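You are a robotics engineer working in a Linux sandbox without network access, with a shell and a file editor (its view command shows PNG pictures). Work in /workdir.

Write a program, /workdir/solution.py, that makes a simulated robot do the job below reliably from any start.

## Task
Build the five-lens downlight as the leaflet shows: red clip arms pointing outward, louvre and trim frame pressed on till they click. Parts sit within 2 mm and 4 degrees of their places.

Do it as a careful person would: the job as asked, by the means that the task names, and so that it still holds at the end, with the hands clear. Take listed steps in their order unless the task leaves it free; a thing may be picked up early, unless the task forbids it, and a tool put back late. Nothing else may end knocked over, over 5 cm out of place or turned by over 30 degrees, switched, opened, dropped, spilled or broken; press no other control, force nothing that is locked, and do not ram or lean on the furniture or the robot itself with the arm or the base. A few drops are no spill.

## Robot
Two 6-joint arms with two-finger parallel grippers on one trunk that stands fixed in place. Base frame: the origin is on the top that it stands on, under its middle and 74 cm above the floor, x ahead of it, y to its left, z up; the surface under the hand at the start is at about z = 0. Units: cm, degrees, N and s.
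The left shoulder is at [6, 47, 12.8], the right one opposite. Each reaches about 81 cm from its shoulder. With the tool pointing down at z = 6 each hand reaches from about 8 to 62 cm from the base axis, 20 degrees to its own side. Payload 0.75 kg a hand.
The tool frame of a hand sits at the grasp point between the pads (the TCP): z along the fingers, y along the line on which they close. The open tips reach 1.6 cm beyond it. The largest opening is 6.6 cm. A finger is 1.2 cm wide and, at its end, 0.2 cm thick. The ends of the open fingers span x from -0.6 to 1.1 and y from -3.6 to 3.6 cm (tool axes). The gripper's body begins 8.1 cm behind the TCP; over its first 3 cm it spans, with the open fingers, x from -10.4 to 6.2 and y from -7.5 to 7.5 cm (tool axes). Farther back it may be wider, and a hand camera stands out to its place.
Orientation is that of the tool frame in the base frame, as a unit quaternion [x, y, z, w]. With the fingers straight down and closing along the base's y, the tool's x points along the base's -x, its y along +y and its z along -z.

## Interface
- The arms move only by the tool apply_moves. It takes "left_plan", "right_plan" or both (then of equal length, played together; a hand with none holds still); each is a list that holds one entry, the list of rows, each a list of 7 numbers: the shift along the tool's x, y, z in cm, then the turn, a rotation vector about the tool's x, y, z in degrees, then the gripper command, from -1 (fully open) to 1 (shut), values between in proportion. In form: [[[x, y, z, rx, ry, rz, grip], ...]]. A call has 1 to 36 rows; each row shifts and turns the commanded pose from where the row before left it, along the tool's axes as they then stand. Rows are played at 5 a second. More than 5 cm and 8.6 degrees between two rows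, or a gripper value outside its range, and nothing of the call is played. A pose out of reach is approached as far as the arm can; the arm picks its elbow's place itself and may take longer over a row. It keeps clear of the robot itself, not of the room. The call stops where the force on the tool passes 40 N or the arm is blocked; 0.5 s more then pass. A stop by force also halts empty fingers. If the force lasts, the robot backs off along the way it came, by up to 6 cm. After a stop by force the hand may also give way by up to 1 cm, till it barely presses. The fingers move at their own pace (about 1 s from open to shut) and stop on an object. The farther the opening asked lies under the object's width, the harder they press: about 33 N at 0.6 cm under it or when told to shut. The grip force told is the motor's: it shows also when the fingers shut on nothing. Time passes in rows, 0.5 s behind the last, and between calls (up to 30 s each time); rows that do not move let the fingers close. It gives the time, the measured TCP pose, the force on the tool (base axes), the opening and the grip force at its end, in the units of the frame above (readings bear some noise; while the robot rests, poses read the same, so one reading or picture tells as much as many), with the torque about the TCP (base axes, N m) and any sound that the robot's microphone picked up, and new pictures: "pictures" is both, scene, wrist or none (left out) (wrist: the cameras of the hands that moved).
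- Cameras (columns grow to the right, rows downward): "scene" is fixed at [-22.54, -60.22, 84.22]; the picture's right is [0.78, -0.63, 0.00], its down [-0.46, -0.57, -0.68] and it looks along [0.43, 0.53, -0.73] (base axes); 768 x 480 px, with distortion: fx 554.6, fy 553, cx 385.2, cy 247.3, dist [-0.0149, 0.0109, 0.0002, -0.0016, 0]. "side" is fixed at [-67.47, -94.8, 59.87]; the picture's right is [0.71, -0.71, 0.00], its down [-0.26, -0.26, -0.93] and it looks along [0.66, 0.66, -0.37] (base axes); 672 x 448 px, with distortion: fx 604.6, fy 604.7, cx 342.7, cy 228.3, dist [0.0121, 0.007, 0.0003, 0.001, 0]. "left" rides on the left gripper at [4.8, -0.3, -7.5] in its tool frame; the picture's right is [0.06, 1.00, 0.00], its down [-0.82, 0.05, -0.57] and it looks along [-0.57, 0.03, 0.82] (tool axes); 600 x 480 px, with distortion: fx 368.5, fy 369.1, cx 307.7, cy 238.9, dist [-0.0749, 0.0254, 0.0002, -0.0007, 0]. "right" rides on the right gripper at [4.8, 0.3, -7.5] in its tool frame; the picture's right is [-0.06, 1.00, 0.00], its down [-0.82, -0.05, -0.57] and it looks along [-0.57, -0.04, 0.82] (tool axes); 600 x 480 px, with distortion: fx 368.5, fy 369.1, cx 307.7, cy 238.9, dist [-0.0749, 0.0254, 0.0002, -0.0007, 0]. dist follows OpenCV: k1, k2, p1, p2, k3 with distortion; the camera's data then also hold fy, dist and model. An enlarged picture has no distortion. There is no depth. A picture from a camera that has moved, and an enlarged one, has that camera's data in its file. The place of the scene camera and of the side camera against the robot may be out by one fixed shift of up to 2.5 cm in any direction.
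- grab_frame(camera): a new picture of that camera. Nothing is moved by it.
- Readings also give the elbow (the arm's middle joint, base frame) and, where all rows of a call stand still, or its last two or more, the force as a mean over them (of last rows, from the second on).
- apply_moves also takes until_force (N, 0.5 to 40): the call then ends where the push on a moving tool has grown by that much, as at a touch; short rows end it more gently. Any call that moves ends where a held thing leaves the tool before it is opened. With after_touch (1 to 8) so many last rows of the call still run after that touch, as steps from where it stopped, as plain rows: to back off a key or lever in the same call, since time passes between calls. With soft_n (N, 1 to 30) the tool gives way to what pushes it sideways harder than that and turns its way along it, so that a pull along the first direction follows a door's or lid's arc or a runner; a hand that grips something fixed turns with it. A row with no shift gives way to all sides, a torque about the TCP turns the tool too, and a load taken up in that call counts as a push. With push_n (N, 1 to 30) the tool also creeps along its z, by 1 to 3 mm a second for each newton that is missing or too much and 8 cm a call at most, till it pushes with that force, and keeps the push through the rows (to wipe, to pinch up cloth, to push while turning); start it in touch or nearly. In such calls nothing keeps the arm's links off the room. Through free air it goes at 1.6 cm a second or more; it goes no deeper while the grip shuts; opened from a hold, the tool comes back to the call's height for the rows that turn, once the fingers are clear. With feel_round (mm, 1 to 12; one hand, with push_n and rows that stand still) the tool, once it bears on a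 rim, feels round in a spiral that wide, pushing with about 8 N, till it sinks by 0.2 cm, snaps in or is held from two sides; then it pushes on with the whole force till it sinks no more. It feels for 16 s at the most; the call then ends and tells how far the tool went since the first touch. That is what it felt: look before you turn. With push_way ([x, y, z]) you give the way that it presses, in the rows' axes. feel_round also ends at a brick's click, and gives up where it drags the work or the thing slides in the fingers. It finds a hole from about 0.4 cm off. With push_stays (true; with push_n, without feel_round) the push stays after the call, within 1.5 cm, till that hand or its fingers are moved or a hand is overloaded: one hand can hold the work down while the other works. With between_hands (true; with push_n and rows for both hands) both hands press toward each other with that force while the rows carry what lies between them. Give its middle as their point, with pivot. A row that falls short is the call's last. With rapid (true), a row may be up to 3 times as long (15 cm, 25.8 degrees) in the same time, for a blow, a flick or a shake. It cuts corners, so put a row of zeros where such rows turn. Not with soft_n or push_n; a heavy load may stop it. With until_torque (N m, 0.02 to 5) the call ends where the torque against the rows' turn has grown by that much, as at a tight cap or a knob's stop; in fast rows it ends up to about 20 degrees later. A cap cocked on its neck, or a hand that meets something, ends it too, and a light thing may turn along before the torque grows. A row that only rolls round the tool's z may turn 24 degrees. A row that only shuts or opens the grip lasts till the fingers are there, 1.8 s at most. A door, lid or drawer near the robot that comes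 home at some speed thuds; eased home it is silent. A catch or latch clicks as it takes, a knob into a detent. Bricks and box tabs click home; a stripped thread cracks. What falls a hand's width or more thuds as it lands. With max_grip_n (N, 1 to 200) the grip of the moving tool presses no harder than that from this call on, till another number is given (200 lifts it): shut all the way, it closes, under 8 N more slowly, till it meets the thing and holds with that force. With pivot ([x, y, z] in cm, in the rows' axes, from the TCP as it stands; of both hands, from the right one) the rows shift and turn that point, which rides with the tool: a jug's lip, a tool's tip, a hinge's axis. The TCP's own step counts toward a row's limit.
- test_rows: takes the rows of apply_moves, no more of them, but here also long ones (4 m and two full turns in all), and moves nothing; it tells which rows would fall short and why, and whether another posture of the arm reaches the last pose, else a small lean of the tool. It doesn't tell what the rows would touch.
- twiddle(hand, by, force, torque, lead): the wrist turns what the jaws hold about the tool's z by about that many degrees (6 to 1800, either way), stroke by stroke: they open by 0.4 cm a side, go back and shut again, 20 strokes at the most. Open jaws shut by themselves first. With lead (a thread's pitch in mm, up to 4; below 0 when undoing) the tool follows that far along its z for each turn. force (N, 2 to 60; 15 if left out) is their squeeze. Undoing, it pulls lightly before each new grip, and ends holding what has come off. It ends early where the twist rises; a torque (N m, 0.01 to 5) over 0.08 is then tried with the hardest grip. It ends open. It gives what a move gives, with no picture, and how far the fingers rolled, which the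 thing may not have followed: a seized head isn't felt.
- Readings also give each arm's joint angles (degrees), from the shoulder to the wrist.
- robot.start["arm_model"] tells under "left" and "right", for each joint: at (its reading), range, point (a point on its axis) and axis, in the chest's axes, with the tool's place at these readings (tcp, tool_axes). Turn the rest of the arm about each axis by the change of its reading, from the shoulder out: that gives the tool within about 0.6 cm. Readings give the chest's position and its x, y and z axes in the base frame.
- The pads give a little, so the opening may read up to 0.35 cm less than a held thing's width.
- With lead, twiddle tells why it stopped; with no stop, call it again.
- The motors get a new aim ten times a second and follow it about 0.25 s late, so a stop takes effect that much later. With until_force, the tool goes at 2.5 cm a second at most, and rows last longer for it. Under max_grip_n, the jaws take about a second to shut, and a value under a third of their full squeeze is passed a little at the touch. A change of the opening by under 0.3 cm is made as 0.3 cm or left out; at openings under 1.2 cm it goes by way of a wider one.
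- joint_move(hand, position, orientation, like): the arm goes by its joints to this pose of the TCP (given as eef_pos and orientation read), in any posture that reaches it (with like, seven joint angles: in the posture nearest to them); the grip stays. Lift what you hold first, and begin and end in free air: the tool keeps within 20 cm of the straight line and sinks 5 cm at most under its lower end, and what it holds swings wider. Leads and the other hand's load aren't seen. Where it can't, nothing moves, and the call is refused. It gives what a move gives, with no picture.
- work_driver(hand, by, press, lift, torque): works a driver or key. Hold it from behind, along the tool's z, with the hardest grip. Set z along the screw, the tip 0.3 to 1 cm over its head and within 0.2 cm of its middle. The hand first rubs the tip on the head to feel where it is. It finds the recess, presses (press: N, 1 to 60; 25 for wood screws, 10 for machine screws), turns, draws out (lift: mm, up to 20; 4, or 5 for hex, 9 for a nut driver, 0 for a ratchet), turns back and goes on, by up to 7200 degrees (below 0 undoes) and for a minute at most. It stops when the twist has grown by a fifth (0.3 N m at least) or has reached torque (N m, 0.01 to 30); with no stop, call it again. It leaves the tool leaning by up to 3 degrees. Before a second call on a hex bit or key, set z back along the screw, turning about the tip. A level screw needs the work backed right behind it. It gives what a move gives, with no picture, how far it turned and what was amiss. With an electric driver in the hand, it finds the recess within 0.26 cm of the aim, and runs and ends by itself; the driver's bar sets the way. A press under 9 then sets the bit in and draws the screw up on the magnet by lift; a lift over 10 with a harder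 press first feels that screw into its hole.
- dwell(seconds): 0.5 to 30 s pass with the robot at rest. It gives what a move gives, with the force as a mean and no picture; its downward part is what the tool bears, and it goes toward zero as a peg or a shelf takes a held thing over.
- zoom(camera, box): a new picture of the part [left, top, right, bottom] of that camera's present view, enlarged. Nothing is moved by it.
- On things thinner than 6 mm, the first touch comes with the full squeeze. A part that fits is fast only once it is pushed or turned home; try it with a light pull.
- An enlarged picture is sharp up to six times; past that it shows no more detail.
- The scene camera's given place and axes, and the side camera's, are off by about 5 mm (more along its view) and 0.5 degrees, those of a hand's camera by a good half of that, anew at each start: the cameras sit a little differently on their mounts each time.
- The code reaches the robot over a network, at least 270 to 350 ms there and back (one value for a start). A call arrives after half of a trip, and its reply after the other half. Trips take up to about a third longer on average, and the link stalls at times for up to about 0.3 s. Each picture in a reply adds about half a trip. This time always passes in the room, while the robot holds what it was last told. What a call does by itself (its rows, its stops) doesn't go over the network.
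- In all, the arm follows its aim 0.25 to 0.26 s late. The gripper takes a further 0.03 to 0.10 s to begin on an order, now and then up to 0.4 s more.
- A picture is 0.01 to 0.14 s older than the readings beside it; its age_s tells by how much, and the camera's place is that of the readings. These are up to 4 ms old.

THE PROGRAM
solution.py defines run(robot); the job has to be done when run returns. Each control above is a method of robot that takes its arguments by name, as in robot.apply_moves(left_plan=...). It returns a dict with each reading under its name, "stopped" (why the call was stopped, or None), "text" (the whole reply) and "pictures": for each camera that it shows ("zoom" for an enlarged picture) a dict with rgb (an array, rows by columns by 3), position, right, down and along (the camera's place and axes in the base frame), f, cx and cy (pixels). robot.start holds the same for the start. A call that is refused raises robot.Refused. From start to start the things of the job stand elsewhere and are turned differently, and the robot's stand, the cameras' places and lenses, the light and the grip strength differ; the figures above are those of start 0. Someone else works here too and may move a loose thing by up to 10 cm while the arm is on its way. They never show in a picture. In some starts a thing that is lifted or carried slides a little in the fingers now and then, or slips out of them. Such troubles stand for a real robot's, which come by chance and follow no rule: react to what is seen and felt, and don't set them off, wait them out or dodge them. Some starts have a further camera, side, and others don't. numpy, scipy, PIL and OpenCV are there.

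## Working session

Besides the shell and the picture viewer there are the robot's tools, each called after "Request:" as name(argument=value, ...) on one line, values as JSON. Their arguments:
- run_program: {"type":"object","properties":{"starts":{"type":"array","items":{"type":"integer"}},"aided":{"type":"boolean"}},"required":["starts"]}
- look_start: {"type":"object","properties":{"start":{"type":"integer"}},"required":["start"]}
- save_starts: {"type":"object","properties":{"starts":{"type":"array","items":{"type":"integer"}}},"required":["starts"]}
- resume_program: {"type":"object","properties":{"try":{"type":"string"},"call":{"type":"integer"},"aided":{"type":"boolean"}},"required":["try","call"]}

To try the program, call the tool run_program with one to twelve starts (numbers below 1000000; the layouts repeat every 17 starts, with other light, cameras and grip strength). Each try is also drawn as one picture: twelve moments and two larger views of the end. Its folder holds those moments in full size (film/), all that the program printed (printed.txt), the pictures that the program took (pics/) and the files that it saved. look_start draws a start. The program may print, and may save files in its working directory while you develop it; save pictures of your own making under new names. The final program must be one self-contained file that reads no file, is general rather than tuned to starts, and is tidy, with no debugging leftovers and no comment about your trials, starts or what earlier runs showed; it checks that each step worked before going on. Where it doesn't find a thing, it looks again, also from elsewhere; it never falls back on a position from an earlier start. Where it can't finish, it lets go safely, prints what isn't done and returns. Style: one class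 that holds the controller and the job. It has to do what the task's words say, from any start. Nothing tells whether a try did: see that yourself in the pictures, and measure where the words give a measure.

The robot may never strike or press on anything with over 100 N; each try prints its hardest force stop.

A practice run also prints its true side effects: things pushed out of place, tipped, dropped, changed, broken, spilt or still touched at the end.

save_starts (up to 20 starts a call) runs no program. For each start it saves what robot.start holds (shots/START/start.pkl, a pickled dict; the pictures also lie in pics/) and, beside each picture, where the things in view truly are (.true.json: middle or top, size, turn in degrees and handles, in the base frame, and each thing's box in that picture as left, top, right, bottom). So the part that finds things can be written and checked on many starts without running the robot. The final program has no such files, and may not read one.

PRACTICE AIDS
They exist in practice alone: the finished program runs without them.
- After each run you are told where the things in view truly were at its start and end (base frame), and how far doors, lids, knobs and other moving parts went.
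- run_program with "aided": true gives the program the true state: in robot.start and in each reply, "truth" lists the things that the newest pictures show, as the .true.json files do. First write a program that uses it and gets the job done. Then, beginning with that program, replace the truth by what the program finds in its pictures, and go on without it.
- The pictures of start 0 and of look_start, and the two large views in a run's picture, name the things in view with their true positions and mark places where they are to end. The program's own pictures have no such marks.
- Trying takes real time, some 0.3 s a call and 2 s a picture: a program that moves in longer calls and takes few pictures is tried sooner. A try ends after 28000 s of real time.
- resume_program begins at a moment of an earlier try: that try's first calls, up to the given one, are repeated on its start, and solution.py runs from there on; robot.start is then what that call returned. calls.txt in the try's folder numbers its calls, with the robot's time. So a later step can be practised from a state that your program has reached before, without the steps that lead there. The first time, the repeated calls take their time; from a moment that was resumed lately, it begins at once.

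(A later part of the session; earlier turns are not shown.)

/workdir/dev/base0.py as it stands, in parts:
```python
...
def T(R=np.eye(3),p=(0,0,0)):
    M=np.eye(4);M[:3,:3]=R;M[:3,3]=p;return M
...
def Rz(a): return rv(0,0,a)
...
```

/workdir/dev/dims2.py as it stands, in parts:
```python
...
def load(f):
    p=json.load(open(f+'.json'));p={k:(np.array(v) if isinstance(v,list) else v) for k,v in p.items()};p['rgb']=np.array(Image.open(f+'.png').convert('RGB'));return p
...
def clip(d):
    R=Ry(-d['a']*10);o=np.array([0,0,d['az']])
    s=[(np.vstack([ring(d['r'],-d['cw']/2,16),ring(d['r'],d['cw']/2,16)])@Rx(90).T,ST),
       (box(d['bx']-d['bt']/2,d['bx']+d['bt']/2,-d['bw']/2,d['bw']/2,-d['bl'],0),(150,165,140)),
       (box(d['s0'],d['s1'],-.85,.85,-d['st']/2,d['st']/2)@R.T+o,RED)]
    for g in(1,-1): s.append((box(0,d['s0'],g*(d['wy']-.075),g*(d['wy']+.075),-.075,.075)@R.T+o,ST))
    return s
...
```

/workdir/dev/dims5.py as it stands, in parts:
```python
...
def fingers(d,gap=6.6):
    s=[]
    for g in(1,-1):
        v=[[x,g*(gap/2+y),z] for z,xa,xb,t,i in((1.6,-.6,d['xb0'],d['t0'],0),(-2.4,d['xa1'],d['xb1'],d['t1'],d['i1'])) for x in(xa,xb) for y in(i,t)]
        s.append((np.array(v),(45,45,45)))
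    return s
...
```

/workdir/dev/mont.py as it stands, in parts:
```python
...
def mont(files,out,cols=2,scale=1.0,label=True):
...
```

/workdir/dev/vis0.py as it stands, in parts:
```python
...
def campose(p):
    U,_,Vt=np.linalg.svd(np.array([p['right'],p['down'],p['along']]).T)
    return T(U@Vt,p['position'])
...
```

View /workdir/v/a.png

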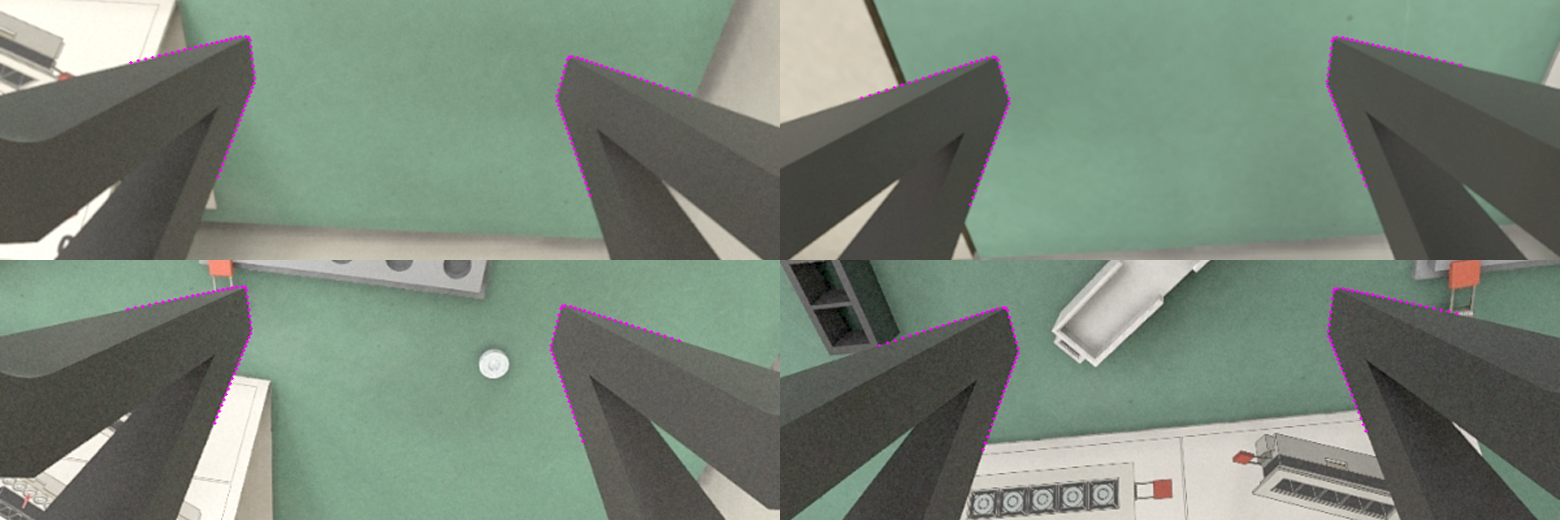

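```bash
cd /workdir; tail -n +85 solution.py; python3 - <<'E'
import json,glob
for s in range(17):
    seen={}
    for c in('scene','side','left','right'):
        try: L=json.load(open(f'shots/{s}/pics/000_{c}.true.json'))
        except: continue
        L=L if isinstance(L,list) else L['things']
        for t in L: seen[(t['name'],tuple(t['centre']))]=t
    o=[]
    for (n,c),t in sorted(seen.items()):
        k={'narrow downlight body':'B','wide led board':'b','lens carrier':'C','cone lens':'l','spring clip':'c','glare louvre':'L','trim frame':'T','leaflet':'F','kitting board':None}.get(n,n)
        if k: o.append('%s(%.0f,%.0f%s)'%(k,c[0],c[1],(',%.0f'%t['yaw'] if k!='l' else ('*' if c[2]>1.3 else '')+('~' if t['tilt']>5 else ''))))
    print(s,' '.join(o))
E
```

```text
BAND=np.array([.33,.7,.5,.1,.1,.3])
def run(robot):
    b=Bot(robot)
    L='left';R='right';rng=np.random.default_rng(0);h=L
    def joints():
        q=np.array(b.last[h+'_joint angles'])[[0,1,3,4,5,6]]*[-1,1,1,-1,1,-1]-[0,0,90,0,0,0]
        return q
    def jacob(a):
        P=fk(h,a);return np.array([diff(P,fk(h,a+1e-3*e))/1e-3 for e in np.eye(6)]).T
    jgo(b,R,down([36,-47,22]));jgo(b,h,down([24,0,12],-10))
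    u=np.zeros(6)
    def send(C,hold=1):
        nonlocal u
        c0=ik(h,b.cmd[h]);q0=ik(h,b.pose(h));b.go(h,C,n=1,hold=hold)
        u=np.clip(u+ik(h,C)-c0-(ik(h,b.pose(h))-q0),-BAND,BAND)
    for var in(1,2,3,4):
        its=[];desc=[]
        for trial in range(8):
            b.go(h,down([24,0,13],-10));send(down([24,0,11],-10))
            G=down(np.array([24,0,10.5])+rng.uniform(-.4,.4,3),-10+rng.uniform(-1.5,1.5));tr=[]
            for it in range(12):
                e=diff(b.pose(h),G);tr.append(np.hypot(*e[:2]))
                if np.hypot(*e[:2])<.045 and abs(e[5])<.25 and abs(e[2])<.2 and np.abs(e[3:5]).max()<1.2:break
                C=b.cmd[h]
                if var==1:
                    r=np.where(np.abs(e[3:])>[.7,.7,.15],e[3:],0);send(T(rv(*r)@C[:3,:3],C[:3,3]+e[:3]))
                else:
                    a=ik(h,b.pose(h));J=jacob(a)
                    if var==2: dq=np.linalg.solve(J,e)
                    else:
                        w=np.array([30,30,6,1,1,5.]);e2=e.copy();e2[2:5]-=np.clip(e2[2:5],[-.08,-.4,-.4],[.08,.4,.4])
                        A=J*w[:,None];dq=np.linalg.solve(A.T@A+np.diag([1,8,4,1,1,.2]),A.T@(w*e2))
                    k=np.clip(np.abs(dq)/np.array([.04,.08,.08,.08,.08,.12]),0,1)**2
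                    if var==4:
                        dc=dq+k*(BAND*np.sign(dq)-u);dc[3:5]=dq[3:5]*.8
                    else: dc=dq+k*(BAND*np.sign(dq)-u)*.85
                    send(fk(h,ik(h,C)+dc))
            its.append(it)
            P0=b.pose(h)
            for k in range(3):
                C=b.cmd[h].copy();C[2,3]-=.3;send(C);desc.append(diff(P0,b.pose(h)))
            print(var,np.array(tr),'desc',desc[-1])
        print('VAR',var,its)
0 l(8,22) l(9,17) l(15,16*) l(33,25) l(35,-5) L(9,-10,-2) F(51,-1,-92) C(-2,-24,152) B(19,-2,-176) c(31,14,173) c(31,44,49) T(26,-16,-78) b(22,24,-90)
1 l(21,19) l(25,26*) l(27,38) l(28,0) l(46,34) L(34,-24,179) F(60,-5,-90) C(19,-2,-71) B(38,-5,128) c(17,20,99) c(42,13,-175) T(35,-43,70) b(32,21,-88)
2 l(-9,4) l(8,1) l(18,36~) l(29,19) l(36,30) L(-10,-12,-121) C(18,-16,61) B(15,2,-94) c(22,-5,12) c(31,1,-15) T(35,-29,27) b(16,24,-90)
3 l(17,26) l(23,1) l(24,33*) l(42,15~) l(44,4) L(24,-32,-88) C(34,-7,-38) B(18,3,-91) c(8,12,7) c(46,14,140) T(41,-27,93) b(32,25,-88)
4 l(10,32) l(21,40) l(31,4) l(41,17) l(45,34) L(3,-23,103) C(36,-6,176) B(17,-4,-173) c(22,11,29) c(41,28,-135) T(34,-32,-23) b(26,24,-90)
5 boxed downlight(30,-85,-87) l(2,17) l(8,11) l(17,39~) l(20,45) l(39,41) L(16,-21,-23) C(21,7,-39) B(36,5,92) c(10,18,-49) c(42,30,99) T(37,-32,-75) b(26,29,-90)
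6 l(15,-2) l(25,3) l(25,36*) l(45,28) l(48,9) L(41,-12,95) F(61,-1,-91) C(14,-18,85) B(35,-6,89) c(3,12,163) c(44,21,83) T(38,-30,13) b(31,26,-94)
7 l(16,25) l(26,29*) l(29,12*) l(45,23) l(51,28) L(34,-29,70) F(60,0,-91) C(10,-7,69) B(30,1,-119) c(15,29,-9) c(17,8,161) T(42,-10,72) b(31,22,-91)
8 l(16,30) l(19,14) l(24,14*) l(25,36~) l(27,30*) L(20,-6,153) C(30,-16,175) B(23,8,-170) c(45,13,-70) c(49,37,153) T(41,-31,-82) b(32,24,-90)
9 l(14,2) l(20,-1) l(23,39) l(30,-3) l(30,4) L(36,-10,161) F(56,2,-88) C(22,-35,-169) B(12,-20,30) c(40,19,-5) c(44,37,128) T(35,-23,-6) b(26,24,-90)
10 l(21,30*) l(22,16*) l(26,5) l(30,-3) l(45,27) L(14,-7,152) F(62,-6,-89) C(16,-29,-140) B(41,-27,-6) c(13,24,179) c(45,1,74) T(40,-12,104) b(29,24,-91)
11 l(17,2) l(19,28) l(20,14) l(31,-7) l(39,38) L(27,-20,154) C(10,-27,-152) B(35,7,168) c(26,-1,-28) c(46,26,-13) T(53,-38,84) b(32,24,-90)
12 l(14,15) l(16,23) l(23,23*) l(31,-6) l(32,44) L(36,-22,91) F(60,-3,-92) C(43,-5,58) B(22,-15,-29) c(26,-3,73) c(30,5,-101) T(55,-32,161) b(32,24,-90)
13 l(9,2) l(23,16*) l(31,34~) l(38,5) l(47,24) L(40,-9,135) F(60,-2,-87) C(36,-28,8) B(27,-10,91) c(30,41,-50) c(46,8,115) T(32,-38,-168) b(29,21,-82)
14 l(8,18) l(18,34~) l(25,4) l(40,38) l(43,27) L(22,-14,-28) F(55,1,-88) C(2,-16,18) B(26,-30,77) c(3,17,-83) c(31,6,-8) T(36,-30,-96) b(27,22,-91)
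15 l(10,20) l(24,8) l(39,-5) l(40,32) l(48,21) L(8,-15,171) F(54,-5,-85) C(10,-24,12) B(25,-4,156) c(8,25,176) c(15,12,-117) T(31,-23,117) b(26,24,-90)
16 l(14,13*) l(28,-2) l(31,3) l(33,42) l(48,26) L(37,-37,96) F(56,-2,-89) C(10,-16,173) B(22,-5,-82) c(14,-2,-40) c(24,41,69) T(35,-14,105) b(22,23,-86)
```

```bash
cd /workdir; grep -h -i -E "short|commanded|reach" runs/*/printed.txt | cut -c1-420 | sort | uniq | head -24; python3 - <<'E'
import pickle,numpy as np
L=pickle.load(open('runs/007_start9/log.pkl','rb'))
for i in(2,3): print({k:v for k,v in L[i][3].items() if k!='rgb'})
D=pickle.load(open('shots/3/start.pkl','rb'));print(D.keys());print(D['arm_model']['left']);print(D['chest position'],D['left_orientation'],D['left_eef_pos'])
for s in range(17):
    D=pickle.load(open(f'shots/{s}/start.pkl','rb'));print(D['chest position'],list(D['pictures']),end=';')
E
```

```text
    right hand out of reach, approached as far as the arm can: row 1 (row 1: the arm would meet the robot's body; short by 2.1 cm and 0.0 degrees)
    the left upper arm leant on something, up to 62 N | hardest press of base, trunk or arm so far: 56 N | stops so far: 1 | stopped (left hand): the arm was blocked (upper arm on something outside); the commanded pose is now the measured one
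    the left upper arm leant on something, up to 65 N | hardest press of base, trunk or arm so far: 64 N | stops so far: 2 | stopped (left hand): the arm was blocked (upper arm on something outside); the commanded pose is now the measured one
{'stopped': None, 'text': 'left hand would fall short: row 2 (row 2: the arm is stretched; short by 19.7 cm and 0.0 degrees; no clear posture reaches the last pose from here)', 'left hand would fall short': 'row 2 (row 2: the arm is stretched; short by 19.7 cm and 0.0 degrees; no clear posture reaches the last pose from here)', 'pictures': {}}
{'position': array([26.35, 28.02, 23.59]), 'right': array([0.9972, 0.0675, 0.0344]), 'down': array([ 0.0596, -0.9794,  0.1929]), 'along': array([ 0.0467, -0.1903, -0.9806]), 'f': 368.5, 'cx': 307.7, 'cy': 238.9, 'fy': 369.1, 'dist': array([-0.0749,  0.0254,  0.0002, -0.0007,  0.    ]), 'model': 'radial', 'age_s': 0.04}
{'position': array([26.35, 28.02, 23.58]), 'right': array([0.9972, 0.0674, 0.0342]), 'down': array([ 0.0595, -0.9794,  0.1927]), 'along': array([ 0.0466, -0.1901, -0.9807]), 'f': 691.1, 'cx': 328.4, 'cy': 254.7, 'age_s': 0.034}
dict_keys(['stopped', 'text', 'time_s', 'left_eef_pos', 'left_orientation', 'left_wrist_force', 'left_torque', 'left_finger_gap', 'left_grasp_force', 'left_joint angles', 'left_elbow', 'right_eef_pos', 'right_orientation', 'right_wrist_force', 'right_torque', 'right_finger_gap', 'right_grasp_force', 'right_joint angles', 'right_elbow', 'chest position', 'chest axes', 'pictures', 'arm_model'])
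{'at': [11.49, -7.66, 0.0, 90.58, -0.08, 98.27, 11.46], 'range': [[-175.0, 175.0], [-104.0, 70.0], [0.0, 0.0], [2.0, 178.0], [-175.0, 175.0], [-105.0, 126.0], [-175.0, 175.0]], 'point': [[6.0, 47.0, -4.8], [6.0, 47.0, 0.0], [6.0, 47.0, 0.0], [7.86, 46.62, 30.53], [27.31, 42.67, 33.0], [37.04, 40.69, 34.23], [36.83, 40.75, 23.76]], 'axis': [[0.0, 0.0, -1.0], [0.1993, 0.9799, 0.0], [0.0, 0.0, 0.0], [0.1993, 0.9799, 0.0], [-0.9725, 0.1977, -0.1233], [0.1991, 0.98, 0.0014], [0.0199, -0.0055, 0.9998]], 'slides': [False, False, False, False, False, False, False], 'tcp': [36.65, 40.8, 14.26], 'tool_axes': [[-0.9998, -0.0005, 0.0191], [-0.0003, 1.0, 0.0055], [-0.0191, 0.0055, -0.9998]]}
[0.0, 0.01, 12.81] [0.0, 1.0, 0.003, -0.01] [36.66, 40.8, 27.06]
[0.0, -0.02, 12.8] ['scene', 'right', 'left', 'side'];[0.02, 0.01, 12.78] ['scene', 'right', 'left', 'side'];[-0.0, -0.0, 12.78] ['scene', 'right', 'left', 'side'];[0.0, 0.01, 12.81] ['scene', 'right', 'left', 'side'];[0.0, 0.02, 12.81] ['scene', 'right', 'left', 'side'];[-0.01, -0.01, 12.81] ['scene', 'right', 'left', 'side'];[-0.02, -0.01, 12.79] ['scene', 'right', 'left', 'side'];[0.0, -0.02, 12.8] ['scene', 'right', 'left', 'side'];[0.01, -0.0, 12.8] ['scene', 'right', 'left', 'side'];[0.01, -0.0, 12.79] ['scene', 'right', 'left', 'side'];[0.01, 0.0, 12.78] ['scene', 'right', 'left', 'side'];[0.01, 0.01, 12.78] ['scene', 'right', 'left', 'side'];[0.01, -0.01, 12.8] ['scene', 'right', 'left', 'side'];[-0.0, 0.0, 12.81] ['scene', 'right', 'left', 'side'];[-0.01, 0.03, 12.81] ['scene', 'right', 'left', 'side'];[0.0, -0.01, 12.8] ['scene', 'right', 'left', 'side'];[-0.0, -0.01, 12.8] ['scene', 'right', 'left', 'side'];
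```

```bash
mkdir -p /workdir/dev/src; cd /workdir/dev/src; cat > a_head.py <<'E'
"""Assemble the five-lens downlight with two arms and their hand cameras.

Lengths are in cm, angles in degrees, and poses are 4 x 4 matrices in the base
frame.  A hand's pose is that of its pinch frame: the origin lies between the
very ends of the fingers, z points up to the wrist and x towards the camera.
A part's frame has x along its length and z up, as it stands in the product.
"""
from functools import lru_cache
from itertools import product
from types import SimpleNamespace

import cv2
import numpy as np
from numpy.linalg import inv, norm
from scipy.spatial import ConvexHull
from scipy.spatial.transform import Rotation

X, Y, Z = 0, 1, 2
HANDS = ("left", "right")


# ---------------------------------------------------------------- rigid motions

def shift(x=0.0, y=0.0, z=0.0):
    pose = np.eye(4)
    pose[:3, 3] = x, y, z
    return pose


def turn(axis, degrees):
    """A turn about X, Y or Z, or a stack of them for an array of angles."""
    angle = np.radians(degrees)
    pose = np.tile(np.eye(4), np.shape(angle) + (1, 1))
    i, j = (axis + 1) % 3, (axis + 2) % 3
    pose[..., i, i] = pose[..., j, j] = np.cos(angle)
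    pose[..., j, i] = np.sin(angle)
    pose[..., i, j] = -np.sin(angle)
    return pose


def moved(pose, step):
    """The pose after a shift and a turn about its origin, both in base axes."""
    result = shift(*(pose[:3, 3] + step[:3]))
    result[:3, :3] = Rotation.from_rotvec(step[3:], degrees=True).as_matrix() @ pose[:3, :3]
    return result


def between(start, end):
    """The step for which moved(start, step) is end."""
    rotation = Rotation.from_matrix(end[:3, :3] @ start[:3, :3].T)
    return np.r_[end[:3, 3] - start[:3, 3], rotation.as_rotvec(degrees=True)]


def seen_from(frame, pose):
    """The step from frame to pose, in the frame's own axes."""
    return between(np.eye(4), inv(frame) @ pose)


def carry(pose, points):
    """Points of a frame (or of a stack of frames) in the outer frame."""
    return points @ np.swapaxes(pose[..., :3, :3], -1, -2) + pose[..., None, :3, 3]


def tilt_of(pose):
    return np.degrees(np.arccos(np.clip(pose[2, 2], -1, 1)))


def heading_of(pose):
    return np.degrees(np.arctan2(pose[1, 0], pose[0, 0]))


def standing(x, y, heading, z=0.0):
    return shift(x, y, z) @ turn(Z, heading)


# ------------------------------------------------------------------------- arms

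SHOULDER = {"left": (6.0, 47.0, 12.8), "right": (6.0, -47.0, 12.8)}
ELBOW = (6.0, 0.0, 30.0)
FOREARM = 30.0
TOOL_TO_PINCH = shift(0.365, 0, 1.65) @ turn(X, 180)
WRIST_TO_PINCH = shift(19.97) @ turn(Y, 90) @ TOOL_TO_PINCH
JOINT_LOW = np.array([-170, -60, -84, -150, 12, -171])
JOINT_HIGH = np.array([170, 68, 84, 150, 123, 171])
DEAD_BAND = np.array([0.33, 0.7, 0.5, 0.1, 0.1, 0.3])  # lost to friction, each way
STIFFNESS = np.array([43.0, 265.0, 227.0, 10.0, 37.0, 10.0])  # N m per radian
FULL_GAP = 6.6

# Balls (x, y, z, radius) that cover the links, each in its link's frame.
UPPER_ARM_BALLS = np.array([[0, 0, z, 4.5] for z in (10, 16, 22, 28)] + [[6, 0, 30, 4.5]])
FOREARM_BALLS = np.array([[x, 0, 0, 4.0] for x in (5, 10, 15, 20, 25, 30)])
GRIPPER_BALLS = np.array(
    [[-0.4, y, 12.0, 2.7] for y in (-5, -2, 2, 5)]
    + [[x, y, 12.2, 2.7] for x in (-4.5, -8.2) for y in (-1.5, 1.5)]
    + [[4.0, 0, 11.0, 2.2], [-0.4, 0, 16.5, 3.5], [-5.0, 0, 16.0, 3.0]])


def link_poses(hand, joints):
    """Poses of upper arm, forearm and hand for one posture or a stack of them."""
    q = np.moveaxis(joints, -1, 0)
    upper = shift(*SHOULDER[hand]) @ turn(Z, q[0]) @ turn(Y, q[1])
    fore = upper @ shift(*ELBOW) @ turn(Y, q[2])
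    wrist = fore @ shift(FOREARM) @ turn(X, q[3]) @ turn(Y, q[4]) @ turn(X, q[5])
    return upper, fore, wrist @ WRIST_TO_PINCH


def hand_pose(hand, joints):
    return link_poses(hand, joints)[2]


def posture(hand, pose):
    """Elbow-up joint angles for hand poses; NaN where they are out of reach."""
    wrist = pose @ inv(WRIST_TO_PINCH)
    x, y, z = np.moveaxis(wrist[..., :3, 3] - SHOULDER[hand], -1, 0)
    out, upper = np.hypot(x, y), norm(ELBOW)
    span = np.hypot(out, z)
    cosine = (upper ** 2 + span ** 2 - FOREARM ** 2) / (2 * upper * span)
    rise = np.arctan2(z, out) + np.arccos(np.where(cosine < 1, cosine, np.nan))
    waist = np.degrees(np.arctan2(y, x))
    shoulder = np.degrees(np.arctan2(ELBOW[2], ELBOW[0]) - rise)
    dip = -np.degrees(np.arctan2(z - upper * np.sin(rise), out - upper * np.cos(rise)))
    m = turn(Y, -dip) @ turn(Z, -waist) @ wrist
    angles = [np.arctan2(m[..., 1, 0], -m[..., 2, 0]), np.arccos(np.clip(m[..., 0, 0], -1, 1)),
              np.arctan2(m[..., 0, 1], m[..., 0, 2])]
    return np.stack([waist, shoulder, dip - shoulder, *np.degrees(angles)], -1)


def joint_room(joints):
    """Degrees left to the nearest joint limit; negative beyond it or out of reach."""
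    room = np.minimum(joints - JOINT_LOW, JOINT_HIGH - joints).min(-1)
    return np.nan_to_num(room, nan=-1.0)


def jacobian(hand, joints):
    """The hand's step for one degree of each joint."""
    poses = hand_pose(hand, joints + np.vstack([np.zeros(6), np.eye(6) * 1e-3]))
    return np.array([between(poses[0], pose) for pose in poses[1:]]).T * 1e3


def placed_balls(pose, balls):
    centres = carry(pose, balls[:, :3])
    return np.concatenate([centres, np.broadcast_to(balls[:, 3:], centres[..., :1].shape)], -1)


def arm_balls(hand, joints, extra=None):
    """Balls that cover an arm, and extra ones that ride in its hand."""
    riding = GRIPPER_BALLS if extra is None else np.vstack([GRIPPER_BALLS, extra])
    links = zip(link_poses(hand, joints), (UPPER_ARM_BALLS, FOREARM_BALLS, riding))
    return np.concatenate([placed_balls(pose, balls) for pose, balls in links], -2)


def finger_corners(gap, side, length):
    """Corners of a finger's last stretch, which widens towards the wrist."""
    return np.array([[x, side * (gap / 2 + y), z] for z in (0, length)
                     for x in (-0.505 - 0.164 * z, 0.505 + 0.229 * z)
                     for y in (0, 0.15 + 0.327 * z)])


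def finger_balls(gap):
    """Small balls that line both fingers."""
    balls = []
    for side, z in product((1, -1), (0.1, 0.5, 1.0, 1.7, 2.6, 4.0, 6.0, 8.0)):
        radius = min(0.08 + 0.165 * z, 1.0)
        for x in np.linspace(radius - 0.505 - 0.164 * z, 0.505 + 0.229 * z - radius, 3):
            balls.append([x, side * (gap / 2 + radius), z, radius])
    return np.array(balls)
E
cat > /workdir/dev/t_kin.py <<'E'
exec(open('/workdir/dev/src/a_head.py').read())
import pickle
D=pickle.load(open('/workdir/shots/3/start.pkl','rb'))
for h in HANDS:
    P=shift(*D[h+'_eef_pos']);P[:3,:3]=Rotation.from_quat(D[h+'_orientation']).as_matrix();P=P@TOOL_TO_PINCH
    q=posture(h,P);print(q.round(1),D[h+'_joint angles'],between(P,hand_pose(h,q)).round(4));print(P.round(2))
    print(posture(h,np.stack([P,shift(90)@P])).round(1),arm_balls(h,np.stack([q,q])).shape)
E
python3 /workdir/dev/t_kin.py
cd /workdir; python3 - <<'E'
import sys;sys.path.insert(0,'dev')
from dims2 import *
import json
ims=[]
for s in(0,6,9,14):
    D=pickle.load(open(f'shots/{s}/start.pkl','rb'));p=D['pictures']['scene']
    L=json.load(open(f'shots/{s}/pics/000_scene.true.json'));L=L if isinstance(L,list) else L['things']
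    t=[t for t in L if t['name']=='leaflet']
    if not t: continue
    t=t[0];W=T(Rz(t['yaw']+90),[*t['centre'][:2],0]);im=p['rgb'].copy()
    for X in([-9.65,21,0],[-9.65,-21,0],[9.65,21,0],[9.65,-21,0],[0,21,26.5],[0,-21,26.5],[4,21,26.5],[4,-21,26.5]):
        uv=pix(p,app(inv(campose(p))@W,np.array(X)));cv2.circle(im,tuple(int(v) for v in uv),3,(255,0,255) if X[0]!=4 else (0,0,255),-1)
    b=t['box'];ims.append(im[max(0,b[1]-15):b[3]+15,max(0,b[0]-15):b[2]+15])
mont(ims,'v/a.png',4,1.3)
E
```

```text
[-11.5  -7.7   0.6   0.1  98.3 -11.5] [11.5, -7.7, 0.0, 90.6, -0.1, 98.3, 11.5] [-0.  0. -0.  0.  0.  0.]
[[-1.000e+00 -0.000e+00  2.000e-02  3.626e+01]
 [-0.000e+00 -1.000e+00 -1.000e-02  4.081e+01]
 [ 2.000e-02 -1.000e-02  1.000e+00  2.542e+01]
 [ 0.000e+00  0.000e+00  0.000e+00  1.000e+00]]
[[-11.5  -7.7   0.6   0.1  98.3 -11.5]
 [ -3.    nan   nan   nan   nan   nan]] (2, 22, 4)
[ 0.2 -3.8  9.4 -0.1 85.5  0.1] [0.1, -3.7, 0.0, 99.3, -0.1, 85.6, 0.0] [ 0.  0.  0. -0.  0. -0.]
[[-1.000e+00  0.000e+00  2.000e-02  3.907e+01]
 [-0.000e+00 -1.000e+00  0.000e+00 -4.694e+01]
 [ 2.000e-02  0.000e+00  1.000e+00  1.857e+01]
 [ 0.000e+00  0.000e+00  0.000e+00  1.000e+00]]
[[ 0.2 -3.8  9.4 -0.1 85.5  0.1]
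 [ 0.   nan  nan  nan  nan  nan]] (2, 22, 4)
```

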